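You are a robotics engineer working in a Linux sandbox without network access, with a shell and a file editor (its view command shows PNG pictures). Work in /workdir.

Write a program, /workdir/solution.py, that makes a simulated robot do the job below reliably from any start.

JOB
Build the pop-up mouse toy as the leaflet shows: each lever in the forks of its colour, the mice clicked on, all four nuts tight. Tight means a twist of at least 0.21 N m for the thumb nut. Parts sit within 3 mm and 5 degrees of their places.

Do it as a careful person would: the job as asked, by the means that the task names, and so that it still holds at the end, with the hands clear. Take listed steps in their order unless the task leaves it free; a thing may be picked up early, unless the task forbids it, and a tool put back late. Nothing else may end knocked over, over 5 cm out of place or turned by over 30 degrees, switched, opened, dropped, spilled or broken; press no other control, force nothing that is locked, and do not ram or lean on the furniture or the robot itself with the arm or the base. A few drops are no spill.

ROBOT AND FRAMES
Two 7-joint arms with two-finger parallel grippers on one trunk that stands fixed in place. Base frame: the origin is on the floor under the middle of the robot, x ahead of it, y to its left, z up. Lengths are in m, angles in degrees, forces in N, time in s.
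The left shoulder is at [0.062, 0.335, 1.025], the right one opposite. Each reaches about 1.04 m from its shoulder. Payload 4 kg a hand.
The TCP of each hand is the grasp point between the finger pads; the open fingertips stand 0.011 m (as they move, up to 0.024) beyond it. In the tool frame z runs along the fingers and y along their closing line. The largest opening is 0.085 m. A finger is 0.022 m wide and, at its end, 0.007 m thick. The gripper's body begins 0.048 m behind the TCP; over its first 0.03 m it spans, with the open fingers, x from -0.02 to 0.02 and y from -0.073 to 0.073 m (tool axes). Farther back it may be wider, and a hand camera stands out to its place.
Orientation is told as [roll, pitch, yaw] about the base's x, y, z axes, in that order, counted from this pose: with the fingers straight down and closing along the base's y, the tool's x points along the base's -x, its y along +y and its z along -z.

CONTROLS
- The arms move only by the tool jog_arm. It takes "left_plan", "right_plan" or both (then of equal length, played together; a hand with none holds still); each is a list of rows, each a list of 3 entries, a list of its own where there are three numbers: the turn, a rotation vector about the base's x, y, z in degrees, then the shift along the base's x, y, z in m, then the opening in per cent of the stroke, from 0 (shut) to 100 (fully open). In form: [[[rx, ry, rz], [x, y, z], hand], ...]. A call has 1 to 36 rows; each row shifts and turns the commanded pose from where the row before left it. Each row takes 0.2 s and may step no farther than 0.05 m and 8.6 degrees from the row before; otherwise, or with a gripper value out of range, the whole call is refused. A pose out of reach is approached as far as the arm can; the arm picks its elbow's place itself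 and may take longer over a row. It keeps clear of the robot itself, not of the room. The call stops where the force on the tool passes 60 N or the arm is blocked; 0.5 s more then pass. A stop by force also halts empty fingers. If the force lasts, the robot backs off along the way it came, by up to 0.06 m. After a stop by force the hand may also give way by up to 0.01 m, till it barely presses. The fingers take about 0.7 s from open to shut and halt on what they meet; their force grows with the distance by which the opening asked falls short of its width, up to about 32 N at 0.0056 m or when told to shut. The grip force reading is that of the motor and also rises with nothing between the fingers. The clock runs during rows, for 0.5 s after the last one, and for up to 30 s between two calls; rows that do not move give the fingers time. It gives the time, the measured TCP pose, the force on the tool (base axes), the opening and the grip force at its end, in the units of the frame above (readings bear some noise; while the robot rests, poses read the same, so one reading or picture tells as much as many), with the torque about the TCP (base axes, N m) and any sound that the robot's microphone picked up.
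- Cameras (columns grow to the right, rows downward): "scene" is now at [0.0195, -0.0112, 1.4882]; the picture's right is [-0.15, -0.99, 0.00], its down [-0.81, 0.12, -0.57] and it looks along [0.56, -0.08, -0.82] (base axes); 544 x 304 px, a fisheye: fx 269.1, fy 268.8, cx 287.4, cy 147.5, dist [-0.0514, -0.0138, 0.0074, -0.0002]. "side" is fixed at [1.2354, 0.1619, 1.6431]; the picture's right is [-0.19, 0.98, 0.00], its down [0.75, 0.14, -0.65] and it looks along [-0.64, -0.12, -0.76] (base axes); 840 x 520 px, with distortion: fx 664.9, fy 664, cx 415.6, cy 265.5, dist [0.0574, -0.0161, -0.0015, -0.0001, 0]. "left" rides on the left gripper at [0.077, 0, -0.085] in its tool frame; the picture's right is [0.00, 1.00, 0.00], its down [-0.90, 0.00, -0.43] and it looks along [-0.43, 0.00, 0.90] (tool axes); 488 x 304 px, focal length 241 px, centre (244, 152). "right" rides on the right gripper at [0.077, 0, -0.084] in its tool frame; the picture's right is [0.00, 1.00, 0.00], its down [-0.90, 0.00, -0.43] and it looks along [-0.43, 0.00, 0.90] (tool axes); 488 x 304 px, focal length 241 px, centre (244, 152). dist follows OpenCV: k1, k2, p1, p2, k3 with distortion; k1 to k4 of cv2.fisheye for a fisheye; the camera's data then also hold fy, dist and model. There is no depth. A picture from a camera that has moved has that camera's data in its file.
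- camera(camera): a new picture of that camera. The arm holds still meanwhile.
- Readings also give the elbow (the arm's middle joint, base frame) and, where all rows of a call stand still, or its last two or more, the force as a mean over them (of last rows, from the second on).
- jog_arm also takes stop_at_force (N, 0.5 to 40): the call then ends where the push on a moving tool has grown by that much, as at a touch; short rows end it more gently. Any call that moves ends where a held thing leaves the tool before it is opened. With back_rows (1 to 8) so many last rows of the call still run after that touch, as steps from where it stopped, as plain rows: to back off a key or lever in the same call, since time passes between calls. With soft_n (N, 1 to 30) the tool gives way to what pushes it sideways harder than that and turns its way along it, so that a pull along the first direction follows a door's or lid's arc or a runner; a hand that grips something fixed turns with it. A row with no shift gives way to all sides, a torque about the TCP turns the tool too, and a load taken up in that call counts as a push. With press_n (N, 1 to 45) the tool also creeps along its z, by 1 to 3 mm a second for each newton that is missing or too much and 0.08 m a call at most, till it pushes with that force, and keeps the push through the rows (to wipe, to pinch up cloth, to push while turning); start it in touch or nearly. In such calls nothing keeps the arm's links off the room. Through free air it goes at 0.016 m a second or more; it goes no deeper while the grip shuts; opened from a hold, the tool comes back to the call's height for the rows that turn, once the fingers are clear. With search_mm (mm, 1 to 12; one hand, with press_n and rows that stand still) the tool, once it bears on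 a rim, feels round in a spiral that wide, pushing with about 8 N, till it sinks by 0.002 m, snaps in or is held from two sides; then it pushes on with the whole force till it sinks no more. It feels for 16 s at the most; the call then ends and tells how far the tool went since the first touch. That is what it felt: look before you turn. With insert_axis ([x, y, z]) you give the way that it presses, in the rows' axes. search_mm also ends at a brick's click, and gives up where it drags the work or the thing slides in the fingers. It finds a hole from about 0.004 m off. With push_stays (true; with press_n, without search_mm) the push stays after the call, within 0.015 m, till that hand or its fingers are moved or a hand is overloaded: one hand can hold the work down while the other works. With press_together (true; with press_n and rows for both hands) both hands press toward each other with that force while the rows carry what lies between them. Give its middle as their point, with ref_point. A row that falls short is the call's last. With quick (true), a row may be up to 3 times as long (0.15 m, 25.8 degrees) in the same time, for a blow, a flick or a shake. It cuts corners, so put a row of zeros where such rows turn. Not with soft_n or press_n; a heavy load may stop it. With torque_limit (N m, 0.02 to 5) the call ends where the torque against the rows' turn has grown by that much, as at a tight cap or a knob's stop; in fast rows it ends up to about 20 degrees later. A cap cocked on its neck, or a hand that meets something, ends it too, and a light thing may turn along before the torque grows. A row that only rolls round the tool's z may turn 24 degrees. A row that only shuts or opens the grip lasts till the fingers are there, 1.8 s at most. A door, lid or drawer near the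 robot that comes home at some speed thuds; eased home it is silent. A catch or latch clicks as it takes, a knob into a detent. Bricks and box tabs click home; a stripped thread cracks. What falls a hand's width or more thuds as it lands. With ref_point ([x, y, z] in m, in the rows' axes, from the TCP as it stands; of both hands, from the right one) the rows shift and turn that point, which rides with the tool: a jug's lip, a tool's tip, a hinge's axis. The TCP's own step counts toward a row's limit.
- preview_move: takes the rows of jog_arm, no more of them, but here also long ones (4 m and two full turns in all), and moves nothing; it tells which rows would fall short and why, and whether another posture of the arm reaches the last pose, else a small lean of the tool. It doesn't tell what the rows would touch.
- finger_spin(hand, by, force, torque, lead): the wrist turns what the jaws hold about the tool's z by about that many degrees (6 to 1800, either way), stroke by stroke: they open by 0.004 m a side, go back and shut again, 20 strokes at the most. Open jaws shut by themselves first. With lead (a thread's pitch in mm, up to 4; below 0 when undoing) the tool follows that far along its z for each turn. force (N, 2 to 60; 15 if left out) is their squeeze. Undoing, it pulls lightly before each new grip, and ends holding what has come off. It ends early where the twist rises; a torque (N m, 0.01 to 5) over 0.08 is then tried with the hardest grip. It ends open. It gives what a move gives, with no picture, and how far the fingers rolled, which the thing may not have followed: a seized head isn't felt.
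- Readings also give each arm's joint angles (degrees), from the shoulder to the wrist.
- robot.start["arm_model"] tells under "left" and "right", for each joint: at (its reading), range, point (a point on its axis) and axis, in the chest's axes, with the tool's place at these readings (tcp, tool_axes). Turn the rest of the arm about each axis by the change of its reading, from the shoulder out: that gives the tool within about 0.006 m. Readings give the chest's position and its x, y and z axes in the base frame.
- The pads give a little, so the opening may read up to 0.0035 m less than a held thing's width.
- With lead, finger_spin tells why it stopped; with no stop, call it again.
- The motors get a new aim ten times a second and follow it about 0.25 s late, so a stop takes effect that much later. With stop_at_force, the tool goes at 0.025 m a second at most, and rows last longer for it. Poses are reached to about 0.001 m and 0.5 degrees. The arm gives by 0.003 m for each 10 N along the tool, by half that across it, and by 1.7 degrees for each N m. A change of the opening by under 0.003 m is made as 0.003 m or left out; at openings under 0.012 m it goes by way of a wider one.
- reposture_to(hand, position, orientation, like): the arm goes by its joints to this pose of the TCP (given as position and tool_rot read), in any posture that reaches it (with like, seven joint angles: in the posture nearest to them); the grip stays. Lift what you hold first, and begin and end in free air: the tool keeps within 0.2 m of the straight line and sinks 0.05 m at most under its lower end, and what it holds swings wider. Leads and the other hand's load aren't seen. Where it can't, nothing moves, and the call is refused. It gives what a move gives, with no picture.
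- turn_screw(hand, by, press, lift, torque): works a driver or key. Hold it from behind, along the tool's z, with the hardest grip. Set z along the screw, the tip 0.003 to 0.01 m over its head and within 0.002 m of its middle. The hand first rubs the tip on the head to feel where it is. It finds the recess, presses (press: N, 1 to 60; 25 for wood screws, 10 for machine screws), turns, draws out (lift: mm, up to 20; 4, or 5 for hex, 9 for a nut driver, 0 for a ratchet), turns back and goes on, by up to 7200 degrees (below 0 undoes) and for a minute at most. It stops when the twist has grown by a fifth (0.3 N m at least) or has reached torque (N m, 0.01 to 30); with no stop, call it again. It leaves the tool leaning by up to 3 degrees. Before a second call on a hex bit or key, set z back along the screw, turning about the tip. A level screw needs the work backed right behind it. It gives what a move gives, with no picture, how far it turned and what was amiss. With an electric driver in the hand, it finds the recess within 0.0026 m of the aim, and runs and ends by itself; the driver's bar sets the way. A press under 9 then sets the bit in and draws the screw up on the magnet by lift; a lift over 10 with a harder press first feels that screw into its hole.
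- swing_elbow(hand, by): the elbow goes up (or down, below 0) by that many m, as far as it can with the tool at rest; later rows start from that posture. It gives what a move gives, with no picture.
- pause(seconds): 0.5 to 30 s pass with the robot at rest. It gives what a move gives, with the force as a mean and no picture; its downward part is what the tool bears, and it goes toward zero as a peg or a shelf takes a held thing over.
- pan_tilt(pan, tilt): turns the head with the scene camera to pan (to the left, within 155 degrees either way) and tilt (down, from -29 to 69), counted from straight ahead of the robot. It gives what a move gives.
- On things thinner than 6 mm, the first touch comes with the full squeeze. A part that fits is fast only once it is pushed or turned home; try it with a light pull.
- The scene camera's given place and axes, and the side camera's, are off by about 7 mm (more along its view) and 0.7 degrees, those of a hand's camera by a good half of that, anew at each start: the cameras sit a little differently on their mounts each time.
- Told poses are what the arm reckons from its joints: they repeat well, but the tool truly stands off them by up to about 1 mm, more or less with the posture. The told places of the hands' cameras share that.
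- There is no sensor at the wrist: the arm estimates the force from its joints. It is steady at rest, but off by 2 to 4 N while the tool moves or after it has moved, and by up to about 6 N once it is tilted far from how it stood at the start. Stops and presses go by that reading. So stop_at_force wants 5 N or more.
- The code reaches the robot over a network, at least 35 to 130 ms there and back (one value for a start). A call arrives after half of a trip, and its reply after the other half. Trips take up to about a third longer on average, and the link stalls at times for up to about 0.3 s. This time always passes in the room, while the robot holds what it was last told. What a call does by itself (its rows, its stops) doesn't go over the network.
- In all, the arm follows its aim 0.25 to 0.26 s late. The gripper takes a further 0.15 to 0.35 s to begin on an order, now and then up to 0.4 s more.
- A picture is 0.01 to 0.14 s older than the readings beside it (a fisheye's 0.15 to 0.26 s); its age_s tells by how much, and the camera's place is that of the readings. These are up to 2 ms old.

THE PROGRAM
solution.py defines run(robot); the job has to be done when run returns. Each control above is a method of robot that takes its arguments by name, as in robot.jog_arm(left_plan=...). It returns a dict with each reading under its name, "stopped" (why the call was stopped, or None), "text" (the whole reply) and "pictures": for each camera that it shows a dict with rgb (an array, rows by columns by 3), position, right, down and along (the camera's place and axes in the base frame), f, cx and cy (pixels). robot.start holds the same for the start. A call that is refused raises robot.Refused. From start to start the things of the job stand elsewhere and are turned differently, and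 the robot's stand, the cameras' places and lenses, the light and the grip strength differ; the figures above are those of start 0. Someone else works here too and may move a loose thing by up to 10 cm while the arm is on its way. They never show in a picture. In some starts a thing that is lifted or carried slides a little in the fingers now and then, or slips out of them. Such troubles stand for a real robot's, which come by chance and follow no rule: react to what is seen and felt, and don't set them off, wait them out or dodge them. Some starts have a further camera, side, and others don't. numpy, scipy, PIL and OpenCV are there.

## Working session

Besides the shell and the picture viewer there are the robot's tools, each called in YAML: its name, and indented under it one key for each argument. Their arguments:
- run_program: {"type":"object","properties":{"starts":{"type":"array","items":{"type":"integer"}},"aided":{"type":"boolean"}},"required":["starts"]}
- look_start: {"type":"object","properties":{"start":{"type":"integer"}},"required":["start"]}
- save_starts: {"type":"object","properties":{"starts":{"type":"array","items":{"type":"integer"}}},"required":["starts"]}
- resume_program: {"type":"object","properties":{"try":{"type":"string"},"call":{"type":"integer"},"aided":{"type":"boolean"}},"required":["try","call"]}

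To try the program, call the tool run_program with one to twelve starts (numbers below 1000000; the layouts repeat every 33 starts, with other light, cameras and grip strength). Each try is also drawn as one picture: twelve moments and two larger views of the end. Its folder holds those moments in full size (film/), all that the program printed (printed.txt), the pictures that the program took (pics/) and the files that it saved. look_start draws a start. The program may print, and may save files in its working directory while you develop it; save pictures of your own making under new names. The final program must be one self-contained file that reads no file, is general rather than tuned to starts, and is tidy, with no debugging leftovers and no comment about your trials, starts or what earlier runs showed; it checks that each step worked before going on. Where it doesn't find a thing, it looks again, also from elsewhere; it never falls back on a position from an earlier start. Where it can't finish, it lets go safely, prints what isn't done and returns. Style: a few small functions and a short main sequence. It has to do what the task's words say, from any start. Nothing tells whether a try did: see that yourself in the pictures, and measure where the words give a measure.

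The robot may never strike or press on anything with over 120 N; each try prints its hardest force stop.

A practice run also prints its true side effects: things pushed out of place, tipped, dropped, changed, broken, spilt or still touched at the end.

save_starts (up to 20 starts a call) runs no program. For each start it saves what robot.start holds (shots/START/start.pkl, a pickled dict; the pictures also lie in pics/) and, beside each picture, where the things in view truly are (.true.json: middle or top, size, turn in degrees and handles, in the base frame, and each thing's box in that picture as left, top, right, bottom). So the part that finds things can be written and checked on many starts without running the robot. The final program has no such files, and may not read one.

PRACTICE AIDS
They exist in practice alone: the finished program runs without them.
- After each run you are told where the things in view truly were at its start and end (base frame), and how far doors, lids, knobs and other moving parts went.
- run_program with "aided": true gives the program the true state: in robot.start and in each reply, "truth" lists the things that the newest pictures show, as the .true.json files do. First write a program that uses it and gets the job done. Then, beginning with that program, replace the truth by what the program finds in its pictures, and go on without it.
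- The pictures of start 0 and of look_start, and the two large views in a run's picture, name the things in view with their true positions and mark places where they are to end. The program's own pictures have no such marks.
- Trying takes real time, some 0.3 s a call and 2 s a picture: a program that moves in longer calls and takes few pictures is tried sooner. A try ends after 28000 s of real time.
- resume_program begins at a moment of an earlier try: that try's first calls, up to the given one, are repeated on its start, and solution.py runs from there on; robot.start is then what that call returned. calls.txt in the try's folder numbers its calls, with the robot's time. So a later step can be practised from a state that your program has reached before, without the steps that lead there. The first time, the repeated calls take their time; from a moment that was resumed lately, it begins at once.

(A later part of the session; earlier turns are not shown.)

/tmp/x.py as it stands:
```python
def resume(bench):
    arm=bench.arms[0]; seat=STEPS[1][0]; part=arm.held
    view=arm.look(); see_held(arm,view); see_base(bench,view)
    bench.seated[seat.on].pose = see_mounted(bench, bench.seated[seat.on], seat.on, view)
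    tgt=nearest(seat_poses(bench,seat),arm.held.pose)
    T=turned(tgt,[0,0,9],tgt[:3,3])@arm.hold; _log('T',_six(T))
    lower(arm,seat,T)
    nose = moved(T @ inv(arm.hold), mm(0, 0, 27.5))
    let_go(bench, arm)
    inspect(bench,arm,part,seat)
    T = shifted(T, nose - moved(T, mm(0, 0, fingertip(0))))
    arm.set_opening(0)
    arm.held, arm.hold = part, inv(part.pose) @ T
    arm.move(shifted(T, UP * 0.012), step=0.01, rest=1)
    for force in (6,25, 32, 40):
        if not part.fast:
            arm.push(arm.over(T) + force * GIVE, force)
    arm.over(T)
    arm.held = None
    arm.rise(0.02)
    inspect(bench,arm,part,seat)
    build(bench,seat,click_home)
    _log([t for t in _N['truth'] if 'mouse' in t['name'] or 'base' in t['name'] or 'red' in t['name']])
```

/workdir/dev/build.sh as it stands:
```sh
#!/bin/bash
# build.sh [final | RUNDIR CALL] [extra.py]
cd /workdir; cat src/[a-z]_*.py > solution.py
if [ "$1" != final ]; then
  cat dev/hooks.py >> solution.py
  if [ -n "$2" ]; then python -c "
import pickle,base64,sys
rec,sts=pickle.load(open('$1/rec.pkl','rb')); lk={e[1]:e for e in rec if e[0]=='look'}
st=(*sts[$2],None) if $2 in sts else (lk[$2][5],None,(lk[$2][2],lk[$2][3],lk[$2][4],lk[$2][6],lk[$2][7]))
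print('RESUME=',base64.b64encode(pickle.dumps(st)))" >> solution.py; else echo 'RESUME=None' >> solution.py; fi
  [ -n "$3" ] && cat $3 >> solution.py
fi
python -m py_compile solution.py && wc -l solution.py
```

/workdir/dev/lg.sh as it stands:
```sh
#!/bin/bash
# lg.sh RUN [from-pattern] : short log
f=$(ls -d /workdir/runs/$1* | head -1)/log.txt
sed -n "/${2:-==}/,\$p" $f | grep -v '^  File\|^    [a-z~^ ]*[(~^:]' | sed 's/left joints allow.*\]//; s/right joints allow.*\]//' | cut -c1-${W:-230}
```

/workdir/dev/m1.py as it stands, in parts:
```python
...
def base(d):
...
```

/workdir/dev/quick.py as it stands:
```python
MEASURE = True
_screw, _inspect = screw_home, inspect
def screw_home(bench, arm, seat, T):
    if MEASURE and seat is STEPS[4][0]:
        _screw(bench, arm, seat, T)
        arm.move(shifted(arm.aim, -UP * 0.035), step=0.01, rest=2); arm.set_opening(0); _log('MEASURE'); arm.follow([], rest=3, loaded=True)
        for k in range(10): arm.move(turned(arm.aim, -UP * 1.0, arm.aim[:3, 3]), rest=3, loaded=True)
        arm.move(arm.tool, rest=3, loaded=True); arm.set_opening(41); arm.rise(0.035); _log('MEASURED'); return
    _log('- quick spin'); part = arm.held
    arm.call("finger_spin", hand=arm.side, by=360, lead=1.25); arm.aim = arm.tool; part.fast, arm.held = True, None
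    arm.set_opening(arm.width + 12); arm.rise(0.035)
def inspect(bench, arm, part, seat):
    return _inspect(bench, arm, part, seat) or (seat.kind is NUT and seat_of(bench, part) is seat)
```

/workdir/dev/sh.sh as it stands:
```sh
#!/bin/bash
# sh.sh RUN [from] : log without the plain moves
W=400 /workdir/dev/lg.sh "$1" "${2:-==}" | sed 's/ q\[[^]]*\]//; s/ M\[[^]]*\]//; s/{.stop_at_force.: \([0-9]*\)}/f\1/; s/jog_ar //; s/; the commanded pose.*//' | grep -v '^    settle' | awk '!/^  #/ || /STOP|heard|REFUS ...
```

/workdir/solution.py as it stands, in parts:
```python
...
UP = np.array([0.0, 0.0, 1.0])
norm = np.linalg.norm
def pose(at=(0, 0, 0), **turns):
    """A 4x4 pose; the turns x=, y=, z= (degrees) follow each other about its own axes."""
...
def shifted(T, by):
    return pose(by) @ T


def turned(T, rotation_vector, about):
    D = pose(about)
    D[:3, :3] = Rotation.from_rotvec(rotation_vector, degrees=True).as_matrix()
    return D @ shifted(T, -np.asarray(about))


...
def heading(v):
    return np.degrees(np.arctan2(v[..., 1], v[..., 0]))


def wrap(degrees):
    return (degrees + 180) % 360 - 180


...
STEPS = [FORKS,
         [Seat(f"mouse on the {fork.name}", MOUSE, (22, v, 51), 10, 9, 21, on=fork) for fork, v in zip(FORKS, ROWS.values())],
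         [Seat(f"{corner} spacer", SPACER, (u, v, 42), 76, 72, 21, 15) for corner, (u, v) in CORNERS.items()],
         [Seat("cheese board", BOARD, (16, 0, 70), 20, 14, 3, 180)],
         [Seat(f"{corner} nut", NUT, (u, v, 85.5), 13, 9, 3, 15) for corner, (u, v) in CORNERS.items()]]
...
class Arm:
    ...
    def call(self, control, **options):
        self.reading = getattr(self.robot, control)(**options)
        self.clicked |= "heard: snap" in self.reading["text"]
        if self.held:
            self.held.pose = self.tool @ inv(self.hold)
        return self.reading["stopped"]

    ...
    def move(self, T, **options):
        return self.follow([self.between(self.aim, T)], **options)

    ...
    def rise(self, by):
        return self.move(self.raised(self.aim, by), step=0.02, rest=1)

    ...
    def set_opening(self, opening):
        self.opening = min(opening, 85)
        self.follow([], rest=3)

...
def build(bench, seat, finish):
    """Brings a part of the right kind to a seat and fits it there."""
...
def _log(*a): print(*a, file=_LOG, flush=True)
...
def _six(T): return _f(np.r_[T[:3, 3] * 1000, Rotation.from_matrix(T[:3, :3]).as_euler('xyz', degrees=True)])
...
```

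```bash
cd /workdir && cat runs/017_start137/pics/000_left.json | head -c 300; echo; cat > dev/exp.py <<'E'
MEASURE = False
_asm = assemble
def _gauge(bench, arm, part, seat, tag):
    arm.move(shifted(arm.aim, -UP * 0.035), step=0.01, rest=2); arm.set_opening(0)
    def rd(n=8):
        m = []
        for _ in range(n): arm.call('pause', seconds=0.5); m.append(arm.reading[arm.side + '_moment'][2])
        return f"{arm.reading[arm.side + '_tool_rot'][2]}: {np.mean(m):.2f}+-{np.std(m):.2f}"
    o = [rd()]
    for k in range(3): arm.move(turned(arm.aim, -UP * 2.0, arm.aim[:3, 3]), rest=1, loaded=True); o.append(rd())
    arm.set_opening(41); o.append(rd()); arm.aim = arm.tool; arm.rise(0.035); _log('GAUGE', tag, *o)
    _see(bench, arm, part, seat)
def _see(bench, arm, part, seat):
    keep = arm.aim; _inspect(bench, arm, part, seat); _log('GAUGE nut yaw', wrap(heading(part.pose[:3, 0]) - heading(bench.base.pose[:3, 0])) % 45, 'base', _six(bench.base.pose))
    arm.opening = 41; arm.move(keep, rest=3)
def _test(bench, arm, seat, T):
    part = arm.held; _screw(bench, arm, seat, T); _see(bench, arm, part, seat)
    _gauge(bench, arm, part, seat, 0.3)
    for torque in (0.45, 0.6, 0.9):
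        arm.move(shifted(arm.aim, -UP * 0.035), step=0.01, rest=2)
        arm.call("finger_spin", hand=arm.side, by=360, lead=1.25, torque=torque); arm.aim = arm.tool
        arm.set_opening(41); arm.rise(0.035); _see(bench, arm, part, seat); _gauge(bench, arm, part, seat, torque)
    raise KeyboardInterrupt
def assemble(bench):
    if norm(np.array(_START[0]) - EXP) > 1e-3: return _asm(bench)
    for seat in STEPS[2] + STEPS[3]:
        if seat not in bench.seated: build(bench, seat, slide_home)
    build(bench, STEPS[4][0], _test)
_START = []; _run2 = run
def run(robot): _START.append(robot.start['pictures']['left']['position']); _run2(robot)
E
python - <<'E' >> /workdir/dev/exp.py
import json
print('EXP =',json.load(open('/workdir/runs/017_start137/pics/000_left.json'))['position'])
E
cat dev/quick.py dev/exp.py > /tmp/x.py; dev/build.sh "" "" /tmp/x.py; tail -1 solution.py
```

```text
{"position": [0.3658, 0.1264, 1.1299], "right": [0.0006, 1.0, 0.0006], "down": [0.9024, -0.0008, 0.4309], "along": [0.4309, 0.0002, -0.9024], "f": 240.9, "cx": 244.0, "cy": 152.0, "age_s": 0.029}
1734 solution.py
EXP = [0.3658, 0.1264, 1.1299]
```

run_program:
  starts: [137,161,152,162]
  aided: true

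```text
start 137: the program ran to its end; ended at 2606 s after 1142 calls; force stops 0; side effects: none; picture: runs/019_start137/film.png
truly, at the start (base frame, m): toy base middle [0.631, -0.044, 0.795], turned -90.0 degrees; red paddle lever middle [0.654, 0.233, 0.78], turned -90.0 degrees; green paddle lever middle [0.577, 0.42, 0.775], turned -9.0 degrees; blue paddle lever middle [0.654, 0.169, 0.78], turned -90.0 degrees; white paddle lever middle [0.654, 0.297, 0.78], turned -90.0 degrees; wooden spacer middle [0.766, -0.16, 0.778], turned 124.0 degrees; wooden spacer middle [0.59, -0.313, 0.783], turned -90.0 degrees; wooden spacer middle [0.59, -0.377, 0.783], turned -90.0 degrees; wooden spacer middle [0.586, -0.532, 0.778], turned 136.0 degrees; cheese board middle [0.685, -0.345, 0.775], turned -90.0 degrees; mouse head middle [0.766, 0.454, 0.76], turned -158.0 degrees; mouse head middle [0.52, 0.297, 0.768], turned -90.0 degrees; mouse head middle [0.436, 0.317, 0.76], turned -144.0 degrees; mouse head middle [0.773, 0.084, 0.761], turned 68.0 degrees; thumb nut middle [0.548, -0.311, 0.762], turned 61.0 degrees; thumb nut middle [0.764, -0.086, 0.757], turned 170.0 degrees
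truly, at the end (base frame, m): toy base middle [0.509, 0.113, 0.795], turned 162.0 degrees; red paddle lever middle [0.657, 0.291, 0.78], turned -93.0 degrees; green paddle lever middle [0.589, 0.485, 0.774], turned -9.0 degrees; blue paddle lever middle [0.654, 0.227, 0.78], turned -93.0 degrees; white paddle lever middle [0.66, 0.355, 0.78], turned -93.0 degrees; wooden spacer middle [0.593, 0.033, 0.792], turned 79.0 degrees; wooden spacer middle [0.395, 0.097, 0.792], turned 139.0 degrees; wooden spacer middle [0.614, 0.098, 0.792], turned -114.0 degrees; wooden spacer middle [0.415, 0.162, 0.792], turned 35.0 degrees; cheese board middle [0.504, 0.098, 0.824], turned 162.0 degrees; mouse head middle [0.776, 0.459, 0.76], turned -147.0 degrees; mouse head middle [0.526, 0.363, 0.768], turned -93.0 degrees; mouse head middle [0.436, 0.317, 0.76], turned -144.0 degrees; mouse head middle [0.773, 0.084, 0.761], turned 68.0 degrees; thumb nut middle [0.548, -0.311, 0.762], turned 61.0 degrees; thumb nut middle [0.593, 0.033, 0.835], turned 45.0 degrees
Looking over the table again: the base has moved.
Looking over the table again: the base has moved.
Looking over the table again: the nut is not where it was.
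Looking over the table again: the rear left nut does not go in.
Looking over the table again: no way to move the nut.
Looking over the table again: the rear left nut does not go in.
Looking over the table again: no way to move the nut.
Looking over the table again: the rear left nut does not go in.
Not fitted: red lever, green lever, blue lever, white lever, mouse on the red lever, mouse on the green lever, mouse on the blue lever, mouse on the white lever, rear left nut, rear right nut, front left nut, front right nut

start 161: the program ran to its end; ended at 1040 s after 448 calls; force stops 0; side effects: none; picture: runs/019_start161/film.png
truly, at the start (base frame, m): toy base middle [0.65, -0.04, 0.795], turned -90.0 degrees; red paddle lever middle [0.654, 0.233, 0.78], turned -90.0 degrees; green paddle lever middle [0.649, 0.43, 0.766], turned 91.0 degrees; blue paddle lever middle [0.565, 0.112, 0.768], turned 99.0 degrees; white paddle lever middle [0.654, 0.297, 0.78], turned -90.0 degrees; wooden spacer middle [0.79, -0.293, 0.778], turned 119.0 degrees; wooden spacer middle [0.59, -0.313, 0.783], turned -90.0 degrees; wooden spacer middle [0.59, -0.377, 0.783], turned -90.0 degrees; wooden spacer middle [0.49, -0.393, 0.783], turned -119.0 degrees; cheese board middle [0.685, -0.345, 0.775], turned -90.0 degrees; mouse head middle [0.667, 0.101, 0.76], turned -76.0 degrees; mouse head middle [0.52, 0.297, 0.768], turned -90.0 degrees; mouse head middle [0.663, 0.365, 0.765], turned 21.0 degrees; mouse head middle [0.491, 0.188, 0.765], turned -140.0 degrees; thumb nut middle [0.532, -0.057, 0.757], turned 119.0 degrees; thumb nut middle [0.474, -0.176, 0.757], turned 130.0 degrees
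truly, at the end (base frame, m): toy base middle [0.65, -0.04, 0.795], turned -90.0 degrees; red paddle lever middle [0.616, 0.028, 0.795], turned -90.0 degrees; green paddle lever middle [0.616, -0.017, 0.795], turned -90.0 degrees; blue paddle lever middle [0.479, -0.211, 0.768], turned 90.0 degrees; white paddle lever middle [0.654, 0.297, 0.78], turned -90.0 degrees; wooden spacer middle [0.79, -0.293, 0.778], turned 119.0 degrees; wooden spacer middle [0.59, -0.313, 0.783], turned -90.0 degrees; wooden spacer middle [0.59, -0.377, 0.783], turned -90.0 degrees; wooden spacer middle [0.49, -0.393, 0.783], turned -119.0 degrees; cheese board middle [0.685, -0.345, 0.775], turned -90.0 degrees; mouse head middle [0.513, -0.34, 0.768], turned -119.0 degrees; mouse head middle [0.52, 0.297, 0.768], turned -90.0 degrees; mouse head middle [0.663, 0.365, 0.765], turned 21.0 degrees; mouse head middle [0.491, 0.188, 0.765], turned -140.0 degrees; thumb nut middle [0.485, -0.024, 0.757], turned 165.0 degrees; thumb nut middle [0.473, -0.174, 0.757], turned 131.0 degrees
Looking over the table again: no way to move the blue lever.
Looking over the table again: stopped in row 6 (right hand): the held thing left the tool; the commanded pose is now the measured one.
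Looking over the table again: no blue lever is to be seen.
Looking over the table again: no blue lever is to be seen.
Looking over the table again: no blue lever is to be seen.
Looking over the table again: no blue lever is to be seen.
Looking over the table again: no blue lever is to be seen.
Looking over the table again: no blue lever is to be seen.
Not fitted: blue lever, white lever, mouse on the red lever, mouse on the green lever, mouse on the blue lever, mouse on the white lever, rear left spacer, rear right spacer, front left spacer, front right spacer, cheese board, rear left nut, rear right nut, front left nut, front right nut

start 152: the program ran to its end; ended at 1699 s after 694 calls; force stops 0; side effects: none; picture: runs/019_start152/film.png
truly, at the start (base frame, m): toy base middle [0.7, 0.01, 0.795], turned -90.0 degrees; red paddle lever middle [0.704, 0.283, 0.78], turned -90.0 degrees; green paddle lever middle [0.662, 0.453, 0.778], turned -132.0 degrees; blue paddle lever middle [0.704, 0.219, 0.78], turned -90.0 degrees; white paddle lever middle [0.704, 0.347, 0.78], turned -90.0 degrees; wooden spacer middle [0.534, -0.351, 0.783], turned -69.0 degrees; wooden spacer middle [0.64, -0.263, 0.783], turned -90.0 degrees; wooden spacer middle [0.64, -0.327, 0.783], turned -90.0 degrees; wooden spacer middle [0.799, -0.111, 0.778], turned 55.0 degrees; cheese board middle [0.735, -0.295, 0.775], turned -90.0 degrees; mouse head middle [0.597, 0.236, 0.765], turned -48.0 degrees; mouse head middle [0.57, 0.347, 0.768], turned -90.0 degrees; mouse head middle [0.531, 0.316, 0.765], turned -141.0 degrees; mouse head middle [0.823, 0.059, 0.761], turned 133.0 degrees; thumb nut middle [0.506, -0.053, 0.757], turned -23.0 degrees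; thumb nut middle [0.504, -0.426, 0.76], turned 85.0 degrees
truly, at the end (base frame, m): toy base middle [0.663, 0.01, 0.795], turned -91.0 degrees; red paddle lever middle [0.63, 0.08, 0.795], turned -90.0 degrees; green paddle lever middle [0.629, 0.033, 0.795], turned -92.0 degrees; blue paddle lever middle [0.629, -0.013, 0.795], turned -91.0 degrees; white paddle lever middle [0.628, -0.058, 0.795], turned -89.0 degrees; wooden spacer middle [0.643, -0.094, 0.792], turned -47.0 degrees; wooden spacer middle [0.71, -0.096, 0.792], turned -53.0 degrees; wooden spacer middle [0.647, 0.114, 0.792], turned -85.0 degrees; wooden spacer middle [0.715, 0.112, 0.792], turned 67.0 degrees; cheese board middle [0.679, 0.009, 0.824], turned -91.0 degrees; mouse head middle [0.685, 0.031, 0.815], turned -92.0 degrees; mouse head middle [0.684, -0.057, 0.815], turned -89.0 degrees; mouse head middle [0.685, -0.014, 0.814], turned -90.0 degrees; mouse head middle [0.686, 0.08, 0.815], turned -90.0 degrees; thumb nut middle [0.715, 0.113, 0.842], turned -32.0 degrees; thumb nut middle [0.643, -0.094, 0.842], turned 150.0 degrees
Looking over the table again: stopped in row 14 (right hand): the held thing left the tool; the commanded pose is now the measured one.
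Looking over the table again: no way to move the mouse.
Looking over the table again: the spacer is not where it was.
The toy is built.

start 162: the program ran to its end; ended at 1206 s after 457 calls; force stops 0; side effects: none; picture: runs/019_start162/film.png
truly, at the start (base frame, m): toy base middle [0.75, -0.04, 0.795], turned -90.0 degrees; red paddle lever middle [0.754, 0.233, 0.78], turned -90.0 degrees; green paddle lever middle [0.771, 0.415, 0.767], turned -89.0 degrees; blue paddle lever middle [0.754, 0.169, 0.78], turned -90.0 degrees; white paddle lever middle [0.754, 0.297, 0.78], turned -90.0 degrees; wooden spacer middle [0.685, -0.224, 0.783], turned -55.0 degrees; wooden spacer middle [0.678, -0.313, 0.783], turned -87.0 degrees; wooden spacer middle [0.682, -0.377, 0.783], turned -87.0 degrees; wooden spacer middle [0.61, -0.27, 0.783], turned -63.0 degrees; cheese board middle [0.775, -0.34, 0.775], turned -87.0 degrees; mouse head middle [0.582, 0.372, 0.766], turned 61.0 degrees; mouse head middle [0.62, 0.297, 0.768], turned -90.0 degrees; mouse head middle [0.534, 0.301, 0.76], turned 108.0 degrees; mouse head middle [0.555, 0.202, 0.764], turned -140.0 degrees; thumb nut middle [0.59, -0.08, 0.757], turned 104.0 degrees; thumb nut middle [0.552, -0.49, 0.76], turned -44.0 degrees
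truly, at the end (base frame, m): toy base middle [0.653, -0.042, 0.795], turned -90.0 degrees; red paddle lever middle [0.619, 0.027, 0.795], turned -90.0 degrees; green paddle lever middle [0.619, -0.019, 0.795], turned -90.0 degrees; blue paddle lever middle [0.619, -0.064, 0.795], turned -89.0 degrees; white paddle lever middle [0.619, -0.111, 0.795], turned -90.0 degrees; wooden spacer middle [0.704, 0.062, 0.792], turned -67.0 degrees; wooden spacer middle [0.636, 0.062, 0.792], turned -60.0 degrees; wooden spacer middle [0.635, -0.146, 0.792], turned -82.0 degrees; wooden spacer middle [0.703, -0.147, 0.792], turned -73.0 degrees; cheese board middle [0.669, -0.043, 0.824], turned -91.0 degrees; mouse head middle [0.675, -0.111, 0.814], turned -90.0 degrees; mouse head middle [0.676, -0.02, 0.815], turned -90.0 degrees; mouse head middle [0.675, -0.064, 0.815], turned -89.0 degrees; mouse head middle [0.675, 0.027, 0.814], turned -90.0 degrees; thumb nut middle [0.703, -0.146, 0.842], turned 164.0 degrees; thumb nut middle [0.635, -0.146, 0.842], turned -30.0 degrees
The toy is built.
```

```bash
cd /workdir; grep "GAUGE\|finger_\|finger " runs/019_start137/log.txt | sed 's/ q\[[^]]*\]//' | cut -c1-260; tail -qn1 runs/019_*/log.txt
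```

```text
  #169 t441 finger l  {'by': 1800, 'lead': np.float64(1.25), 'torque': 0.3} p[681.4 62.2 860.9] r[-0.4 0.4 -5.0] F[-0.6 -1.2 -0.1] M[0.24 -0.03 -0.09] g42.1  fingers rolled: 890.0 | strokes: 6
  #170 t501 finger l  {'by': 1800, 'lead': np.float64(1.25), 'torque': 0.3} p[680.4 62.5 859.4] r[0.5 0.9 -15.0] F[-1.4 -0.3 1.1] M[0.06 -0.26 0.04] g42.1  fingers rolled: 730.0 | strokes: 5
  #171 t564 finger l  {'by': 1800, 'lead': np.float64(1.25), 'torque': 0.3} p[681.8 62.8 858.6] r[0.2 -0.9 155.1] F[-0.3 -0.7 -0.9] M[0.22 -0.12 -0.06] g42.1 STOP the twist at the wrist rose to the torque asked for fingers rolled: 542.0 | strokes: 6 | stopped:
GAUGE nut yaw 34.75839914848672 base [632.3 -41.1 750.1 -0.0 -0.5 0.3]
GAUGE 0.3 155.2: 0.10+-0.07 153.3: 0.19+-0.10 151.4: 0.27+-0.06 149.4: 0.32+-0.08 148.9: 0.11+-0.01
GAUGE nut yaw 30.636639369425325 base [632.2 -41.0 749.9 0.0 -0.5 0.2]
  #228 t653 finger l  {'by': 360, 'lead': 1.25, 'torque': 0.45} p[682.3 63.0 858.5] r[0.0 -0.9 140.1] F[-0.6 0.1 0.0] M[0.18 -0.10 0.18] g42.4 STOP the twist at the wrist rose to the torque asked for fingers rolled: 2.0 | strokes: 2 | stopped: the twist at the
GAUGE nut yaw 25.23773861755967 base [629.4 -40.2 750.0 -0.1 -0.3 -1.7]
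GAUGE 0.45 140.5: 0.20+-0.07 138.6: 0.25+-0.06 136.6: 0.22+-0.06 134.7: 0.27+-0.04 134.2: 0.07+-0.01
GAUGE nut yaw 23.13308718432492 base [627.6 -39.2 749.9 -0.1 -0.4 -3.1]
  #285 t771 finger l  {'by': 360, 'lead': 1.25, 'torque': 0.6} p[676.0 60.4 860.3] r[0.9 -0.4 73.3] F[-1.0 -1.9 1.4] M[0.28 -0.20 0.03] g0.0 STOP the grip shut on nothing fingers rolled: 281.0 | strokes: 3 | stopped: the grip shut on nothing
  #342 t963 finger l  {'by': -540, 'lead': np.float64(-1.25)} p[649.3 41.7 856.8] r[1.2 -2.0 -166.6] F[-0.5 -1.0 -0.8] M[0.20 -0.07 -0.14] g42.1  fingers rolled: -540.0 | strokes: 6
  #343 t1009 finger l  {'by': 1800, 'lead': np.float64(1.25), 'torque': 0.3} p[650.7 42.6 854.8] r[1.0 1.8 87.3] F[-0.6 -2.0 0.6] M[0.38 -0.01 -0.06] g42.1 STOP the twist at the wrist rose to the torque asked for fingers rolled: 506.0 | strokes: 5 | stopped: t
GAUGE nut yaw 33.70531866064232 base [553.0 103.9 749.8 0.1 -0.3 -96.5]
GAUGE 0.3 87.4: -0.04+-0.03 85.5: 0.05+-0.05 83.6: 0.07+-0.07 81.7: 0.02+-0.04 81.7: -0.12+-0.01
GAUGE nut yaw 30.90074787498736 base [553.9 104.4 750.0 0.2 -0.2 -97.1]
  #400 t1101 finger l  {'by': 360, 'lead': 1.25, 'torque': 0.45} p[650.2 42.1 854.6] r[0.7 1.8 75.4] F[-0.1 -0.5 -0.2] M[0.18 -0.05 -0.03] g42.1 STOP the twist at the wrist rose to the torque asked for fingers rolled: 1.0 | strokes: 2 | stopped: the twist at t
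GAUGE nut yaw 24.11915118463915 base [553.5 104.1 749.9 0.1 -0.2 -97.4]
GAUGE 0.45 75.5: 0.10+-0.03 73.7: 0.19+-0.02 72.0: 0.24+-0.03 69.6: 0.21+-0.05 69.1: 0.05+-0.01
GAUGE nut yaw 21.86520099355087 base [553.0 103.9 749.9 -0.0 -0.3 -97.9]
  #457 t1195 finger l  {'by': 360, 'lead': 1.25, 'torque': 0.6} p[648.4 35.9 853.3] r[-1.4 0.9 -19.6] F[-0.1 -1.6 0.7] M[0.36 -0.02 -0.06] g0.0 STOP the grip shut on nothing fingers rolled: 62.0 | strokes: 2 | stopped: the grip shut on nothing
  #512 t1385 finger l  {'by': -540, 'lead': np.float64(-1.25)} p[624.4 43.9 857.5] r[0.8 0.2 -169.1] F[0.3 -0.2 0.0] M[0.20 0.07 -0.06] g42.1  fingers rolled: -540.0 | strokes: 6
  #513 t1429 finger l  {'by': 1800, 'lead': np.float64(1.25), 'torque': 0.3} p[624.4 43.0 855.5] r[-0.1 1.1 83.7] F[0.8 0.4 0.5] M[0.07 0.11 0.03] g42.1 STOP the twist at the wrist rose to the torque asked for fingers rolled: 506.0 | strokes: 5 | stopped: the 
GAUGE nut yaw 34.384966350001434 base [531.7 111.8 749.8 0.1 -0.3 -100.7]
GAUGE 0.3 83.8: 0.01+-0.03 82.1: 0.04+-0.04 80.3: 0.09+-0.04 78.2: 0.12+-0.05 78.2: -0.03+-0.01
GAUGE nut yaw 30.38687236212641 base [531.6 112.1 749.9 0.2 -0.2 -101.0]
  #570 t1516 finger l  {'by': 360, 'lead': 1.25, 'torque': 0.45} p[623.8 42.3 855.3] r[-0.2 1.1 71.7] F[0.8 -0.6 0.7] M[0.33 0.18 0.04] g42.1 STOP the twist at the wrist rose to the torque asked for fingers rolled: 1.0 | strokes: 2 | stopped: the twist at the 
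GAUGE nut yaw 23.93371069049229 base [531.6 111.5 749.8 -0.1 -0.5 -101.3]
GAUGE 0.45 71.8: 0.17+-0.03 69.8: 0.26+-0.04 67.8: 0.30+-0.05 65.9: 0.35+-0.04 65.4: 0.13+-0.01
GAUGE nut yaw 21.46316852043313 base [531.7 111.0 749.8 0.0 -0.5 -101.5]
  #627 t1621 finger l  {'by': 360, 'lead': 1.25, 'torque': 0.6} p[618.7 38.4 856.6] r[0.3 1.2 91.9] F[1.3 -0.5 -1.1] M[0.26 0.04 -0.09] g42.4 STOP the twist at the wrist rose to the torque asked for fingers rolled: 154.0 | strokes: 4 | stopped: the twist at th
GAUGE nut yaw 19.877183123414028 base [530.2 109.5 750.2 0.1 -0.2 -103.9]
GAUGE 0.6 92.2: 0.15+-0.05 90.0: 0.21+-0.05 88.1: 0.16+-0.04 85.9: 0.13+-0.06 85.9: -0.00+-0.01
GAUGE nut yaw 18.532979411408633 base [529.7 109.1 749.8 0.2 -0.3 -104.2]
  #684 t1714 finger l  {'by': 360, 'lead': 1.25, 'torque': 0.9} p[617.0 33.4 853.4] r[-1.1 0.2 2.7] F[0.4 -0.6 0.7] M[0.22 0.13 -0.04] g0.0 STOP the grip shut on nothing fingers rolled: 72.0 | strokes: 2 | stopped: the grip shut on nothing
END t2606 calls 1142 pics 187 cpu 1606
END t1699 calls 694 pics 151 cpu 849
END t1040 calls 448 pics 158 cpu 1920
END t1206 calls 457 pics 86 cpu 495
```

```bash
cd /workdir && W=200 dev/sh.sh 019_start161 "== make_room" | grep -v "^- \|^survey" | sed -n '1,/== red lever/p' | head -30;  W=200 dev/sh.sh 019_start161 "== blue lever" | grep -v "^- \|^survey" | head -30; grep "^survey" runs/019_start161/log.txt | sed 's/leaflet.*board/board/' | cut -c1-420 | head -4; ls runs/019_start161/film
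```

```text
== make_room (state at call 44, t76)
plan 1.5s mouse left w22 pick [655.2 106.6 783.8 159.8 3.0 11.3] lean 20 put [499.6 371.9 789.4 159.8 3.0 -18.7] lean 20 final False
see_part mouse [654.1 97.4 762.9 126.5 70.9 141.9] d[3.0 0.2 -0.6][-3.3 1.0 -0.9] err[-0.1 0.3 0.3] yaw127.9 tilt 101.2/103
see_around 1.0s lever tray d[3.1 0.4 1.6][-0.1 0.2 -0.3] blue lever d[-0.2 0.2 6.6][0.1 -34.7 5.1]
plan 6.0s mouse left w22 pick [659.2 106.9 782.9 159.6 4.9 9.9] lean 21 put [491.7 83.5 784.1 159.6 4.9 -110.1] lean 21 final False
plan 1.8s mouse left w22 pick [481.8 74.1 776.1 180.0 46.4 -103.2] lean 46 put [511.0 -279.3 781.5 180.0 -30.0 -60.0] lean 30 final True
see_part mouse [487.4 93.6 763.7 164.5 74.4 50.6] d[1.2 0.9 0.0][2.3 -5.0 -11.1] err[-0.9 0.5 0.1] yaw165.6 tilt 105.1/103
see_around 0.0s
plan 2.1s mouse left w22 pick [480.1 76.8 777.5 180.0 40.1 -113.4] lean 40 put [504.9 -337.6 780.4 180.0 -40.0 -30.0] lean 40 final True
plan 1.1s nut right w29 pick [530.4 -55.6 776.8 178.3 -0.1 -14.8] lean 2 put [484.0 88.0 777.2 180.0 0.0 45.0] lean 0 final True
see_part nut [531.3 -55.7 757.6 -0.1 0.0 75.0] d[1.0 0.5 0.4][1.7 0.3 44.8] err[-0.7 1.3 0.6] yaw-134.0 tilt 0.1/0
see_around 0.0s
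plan 0.9s nut right w29 pick [531.3 -55.6 777.2 180.0 -0.1 -15.0] lean 0 put [484.0 -24.0 777.2 180.0 0.0 30.0] lean 0 final True
== red lever (state at call 77, t205)
== blue lever (state at call 112, t282)
!! plan: Mishap no way to move the blue lever
!! approach: Mishap no way to move the blue lever
!! build: Mishap no way to move the blue lever
== survey
== make_room (state at call 156, t359)
== blue lever (state at call 156, t359)
plan 2.2s blue lever right w12 pick [503.9 104.7 788.9 -163.0 13.3 -54.9] lean 21 put [550.3 156.5 791.7 180.0 -10.0 60.0] lean 10 final False
see_part blue lever [573.3 123.5 762.4 -56.2 2.4 -175.7] d[2.2 1.7 -0.8][-2.5 0.5 0.4] err[-0.2 1.7 0.2] yaw-3.7 tilt 56.2/56
see_around 0.3s lever tray d[2.9 1.9 3.4][0.6 -0.5 0.0]
plan 3.2s blue lever right w12 pick [509.1 107.6 789.7 -175.6 -15.9 79.7] lean 17 put [507.4 -250.6 791.7 180.0 10.0 15.0] lean 10 final False
see_part blue lever [574.5 121.9 762.5 -56.5 2.5 -176.3] d[1.2 -1.5 0.0][0.3 -0.1 -0.6] err[0.9 0.2 0.1] yaw-4.3 tilt 56.5/56
see_around 0.1s lever tray d[1.4 -0.8 -0.8][-0.1 -0.4 -0.1]
plan 2.3s blue lever right w12 pick [510.0 106.6 789.5 -175.6 -16.2 79.0] lean 17 put [507.4 -250.6 791.7 180.0 10.0 15.0] lean 10 final False
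  #168 t427 r 12 f6 p[507.1 -250.5 796.9] r[0.2 -10.0 -165.0] F[0.1 0.9 0.2] g12.0 STOP row 12 (right hand) touch 
plan 0.3s blue lever right w12 pick [519.8 -278.8 781.8 180.0 10.0 120.0] lean 10 put [638.9 -62.8 805.2 -179.8 10.4 0.0] lean 10 final True
see_part blue lever [532.1 -309.0 761.0 -0.4 0.4 118.6] d[-4.4 -1.3 1.0][-0.1 -0.5 -1.4] err[0.7 -0.1 1.0] yaw-0.4 tilt 0.5/0
see_around 0.4s spacer tray d[2.6 0.1 2.1][0.0 -0.3 0.0] spacer d[2.9 -0.8 0.7][-0.1 -1.1 -0.4] spacer d[3.5 -2.2 0.2][-0.5 -0.8 5.7] mouse d[2.4 -0.1 1.0][1.8 -0.6 -0.1]
plan 0.3s blue lever right w12 pick [517.7 -282.6 781.8 180.0 0.4 118.6] lean 0 put [635.5 -62.8 804.4 -179.8 0.4 -0.0] lean 0 final True
  #178 t445 r 21  p[539.7 -242.7 885.8] r[-0.2 -0.4 -82.9] F[-0.3 -1.1 0.5] g0.0 STOP row 6 (right hand): the held thing left the tool 
!! line_up: Mishap stopped in row 6 (right hand): the held thing left the tool
!! build: Mishap stopped in row 6 (right hand): the held thing left the tool
== survey
== make_room (state at call 222, t514)
== blue lever (state at call 222, t514)
!! build: Mishap no blue lever is to be seen
== survey
== make_room (state at call 266, t610)
== blue lever (state at call 266, t610)
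!! build: Mishap no blue lever is to be seen
survey 228s board 0.93 [684.0 -344.8 770.8 -0.0 0.2 0.0]; red lever 0.77 [641.7 231.9 768.1 -0.5 1.1 0.1]; green lever 0.78 [654.2 428.6 753.9 0.8 -1.1 -178.3]; blue lever 0.56 [569.8 125.5 760.1 -90.9 -0.2 -175.9]; white lever 0.74 [641.4 296.0 767.9 0.1 1.2 0.1]; nut 0.76 [473.0 -175.8 758.2 -0.4 0.4 -5.0]; nut 0.73 [530.3 -56.2 757.2 -1.3 1.1 30.2]; nut 0.73 [471.2 -94.2 757.7 -1.8 1.9 -11.9]; nut 0.73 [557.0 -426
survey 126s board 0.92 [683.8 -344.8 771.0 -0.1 -0.6 180.0]; blue lever 0.66 [571.1 121.8 763.2 -58.6 3.0 -176.2]; white lever 0.75 [641.4 296.1 766.9 -0.9 0.7 0.1]; nut 0.79 [471.6 -94.1 759.0 1.1 -0.8 -13.6]; nut 0.78 [556.4 -426.2 762.9 -1.8 0.9 17.9]; nut 0.72 [473.0 -175.5 757.4 -0.3 1.4 40.8]; nut 0.69 [482.7 -23.4 759.9 -0.1 0.1 165.0]; spacer 0.79 [788.6 -292.7 777.2 -0.0 0.3 -1.1]; spacer 0.79 [488.8 -392.9 
survey 193s board 0.94 [684.0 -344.8 771.5 0.0 -0.7 -180.0]; white lever 0.73 [641.2 296.1 766.7 -0.5 1.2 0.1]; nut 0.79 [557.0 -426.1 762.4 -0.3 -0.9 18.8]; nut 0.75 [471.8 -94.3 757.5 -0.6 0.9 31.7]; nut 0.73 [471.2 -173.7 757.7 1.1 0.9 41.2]; nut 0.73 [482.0 -24.1 756.7 -0.9 -3.9 31.4]; spacer 0.83 [489.0 -392.9 782.4 -0.1 0.2 -3.9]; spacer 0.80 [788.7 -293.0 777.6 -0.8 0.3 -8.2]; spacer 0.79 [589.1 -376.9 782.6 -
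survey 230s board 0.93 [683.9 -344.9 770.6 -0.0 -0.6 180.0]; white lever 0.71 [641.4 295.6 768.7 -1.1 0.5 0.0]; nut 0.82 [470.9 -173.3 757.2 1.9 0.6 42.0]; nut 0.76 [471.6 -93.9 757.9 0.4 -0.1 -13.2]; nut 0.74 [556.7 -426.1 763.0 -1.9 -0.4 63.2]; nut 0.73 [482.1 -23.5 757.9 1.3 5.2 33.0]; spacer 0.83 [488.9 -392.8 782.1 -0.0 0.3 -5.2]; spacer 0.82 [589.0 -312.8 782.3 -0.0 0.1 -5.7]; spacer 0.81 [588.9 -377.0 782.4 -0
00_0s.png
01_33s.png
02_66s.png
03_134s.png
04_177s.png
05_222s.png
06_295s.png
07_390s.png
08_493s.png
09_641s.png
10_879s.png
11_1040s.png
```

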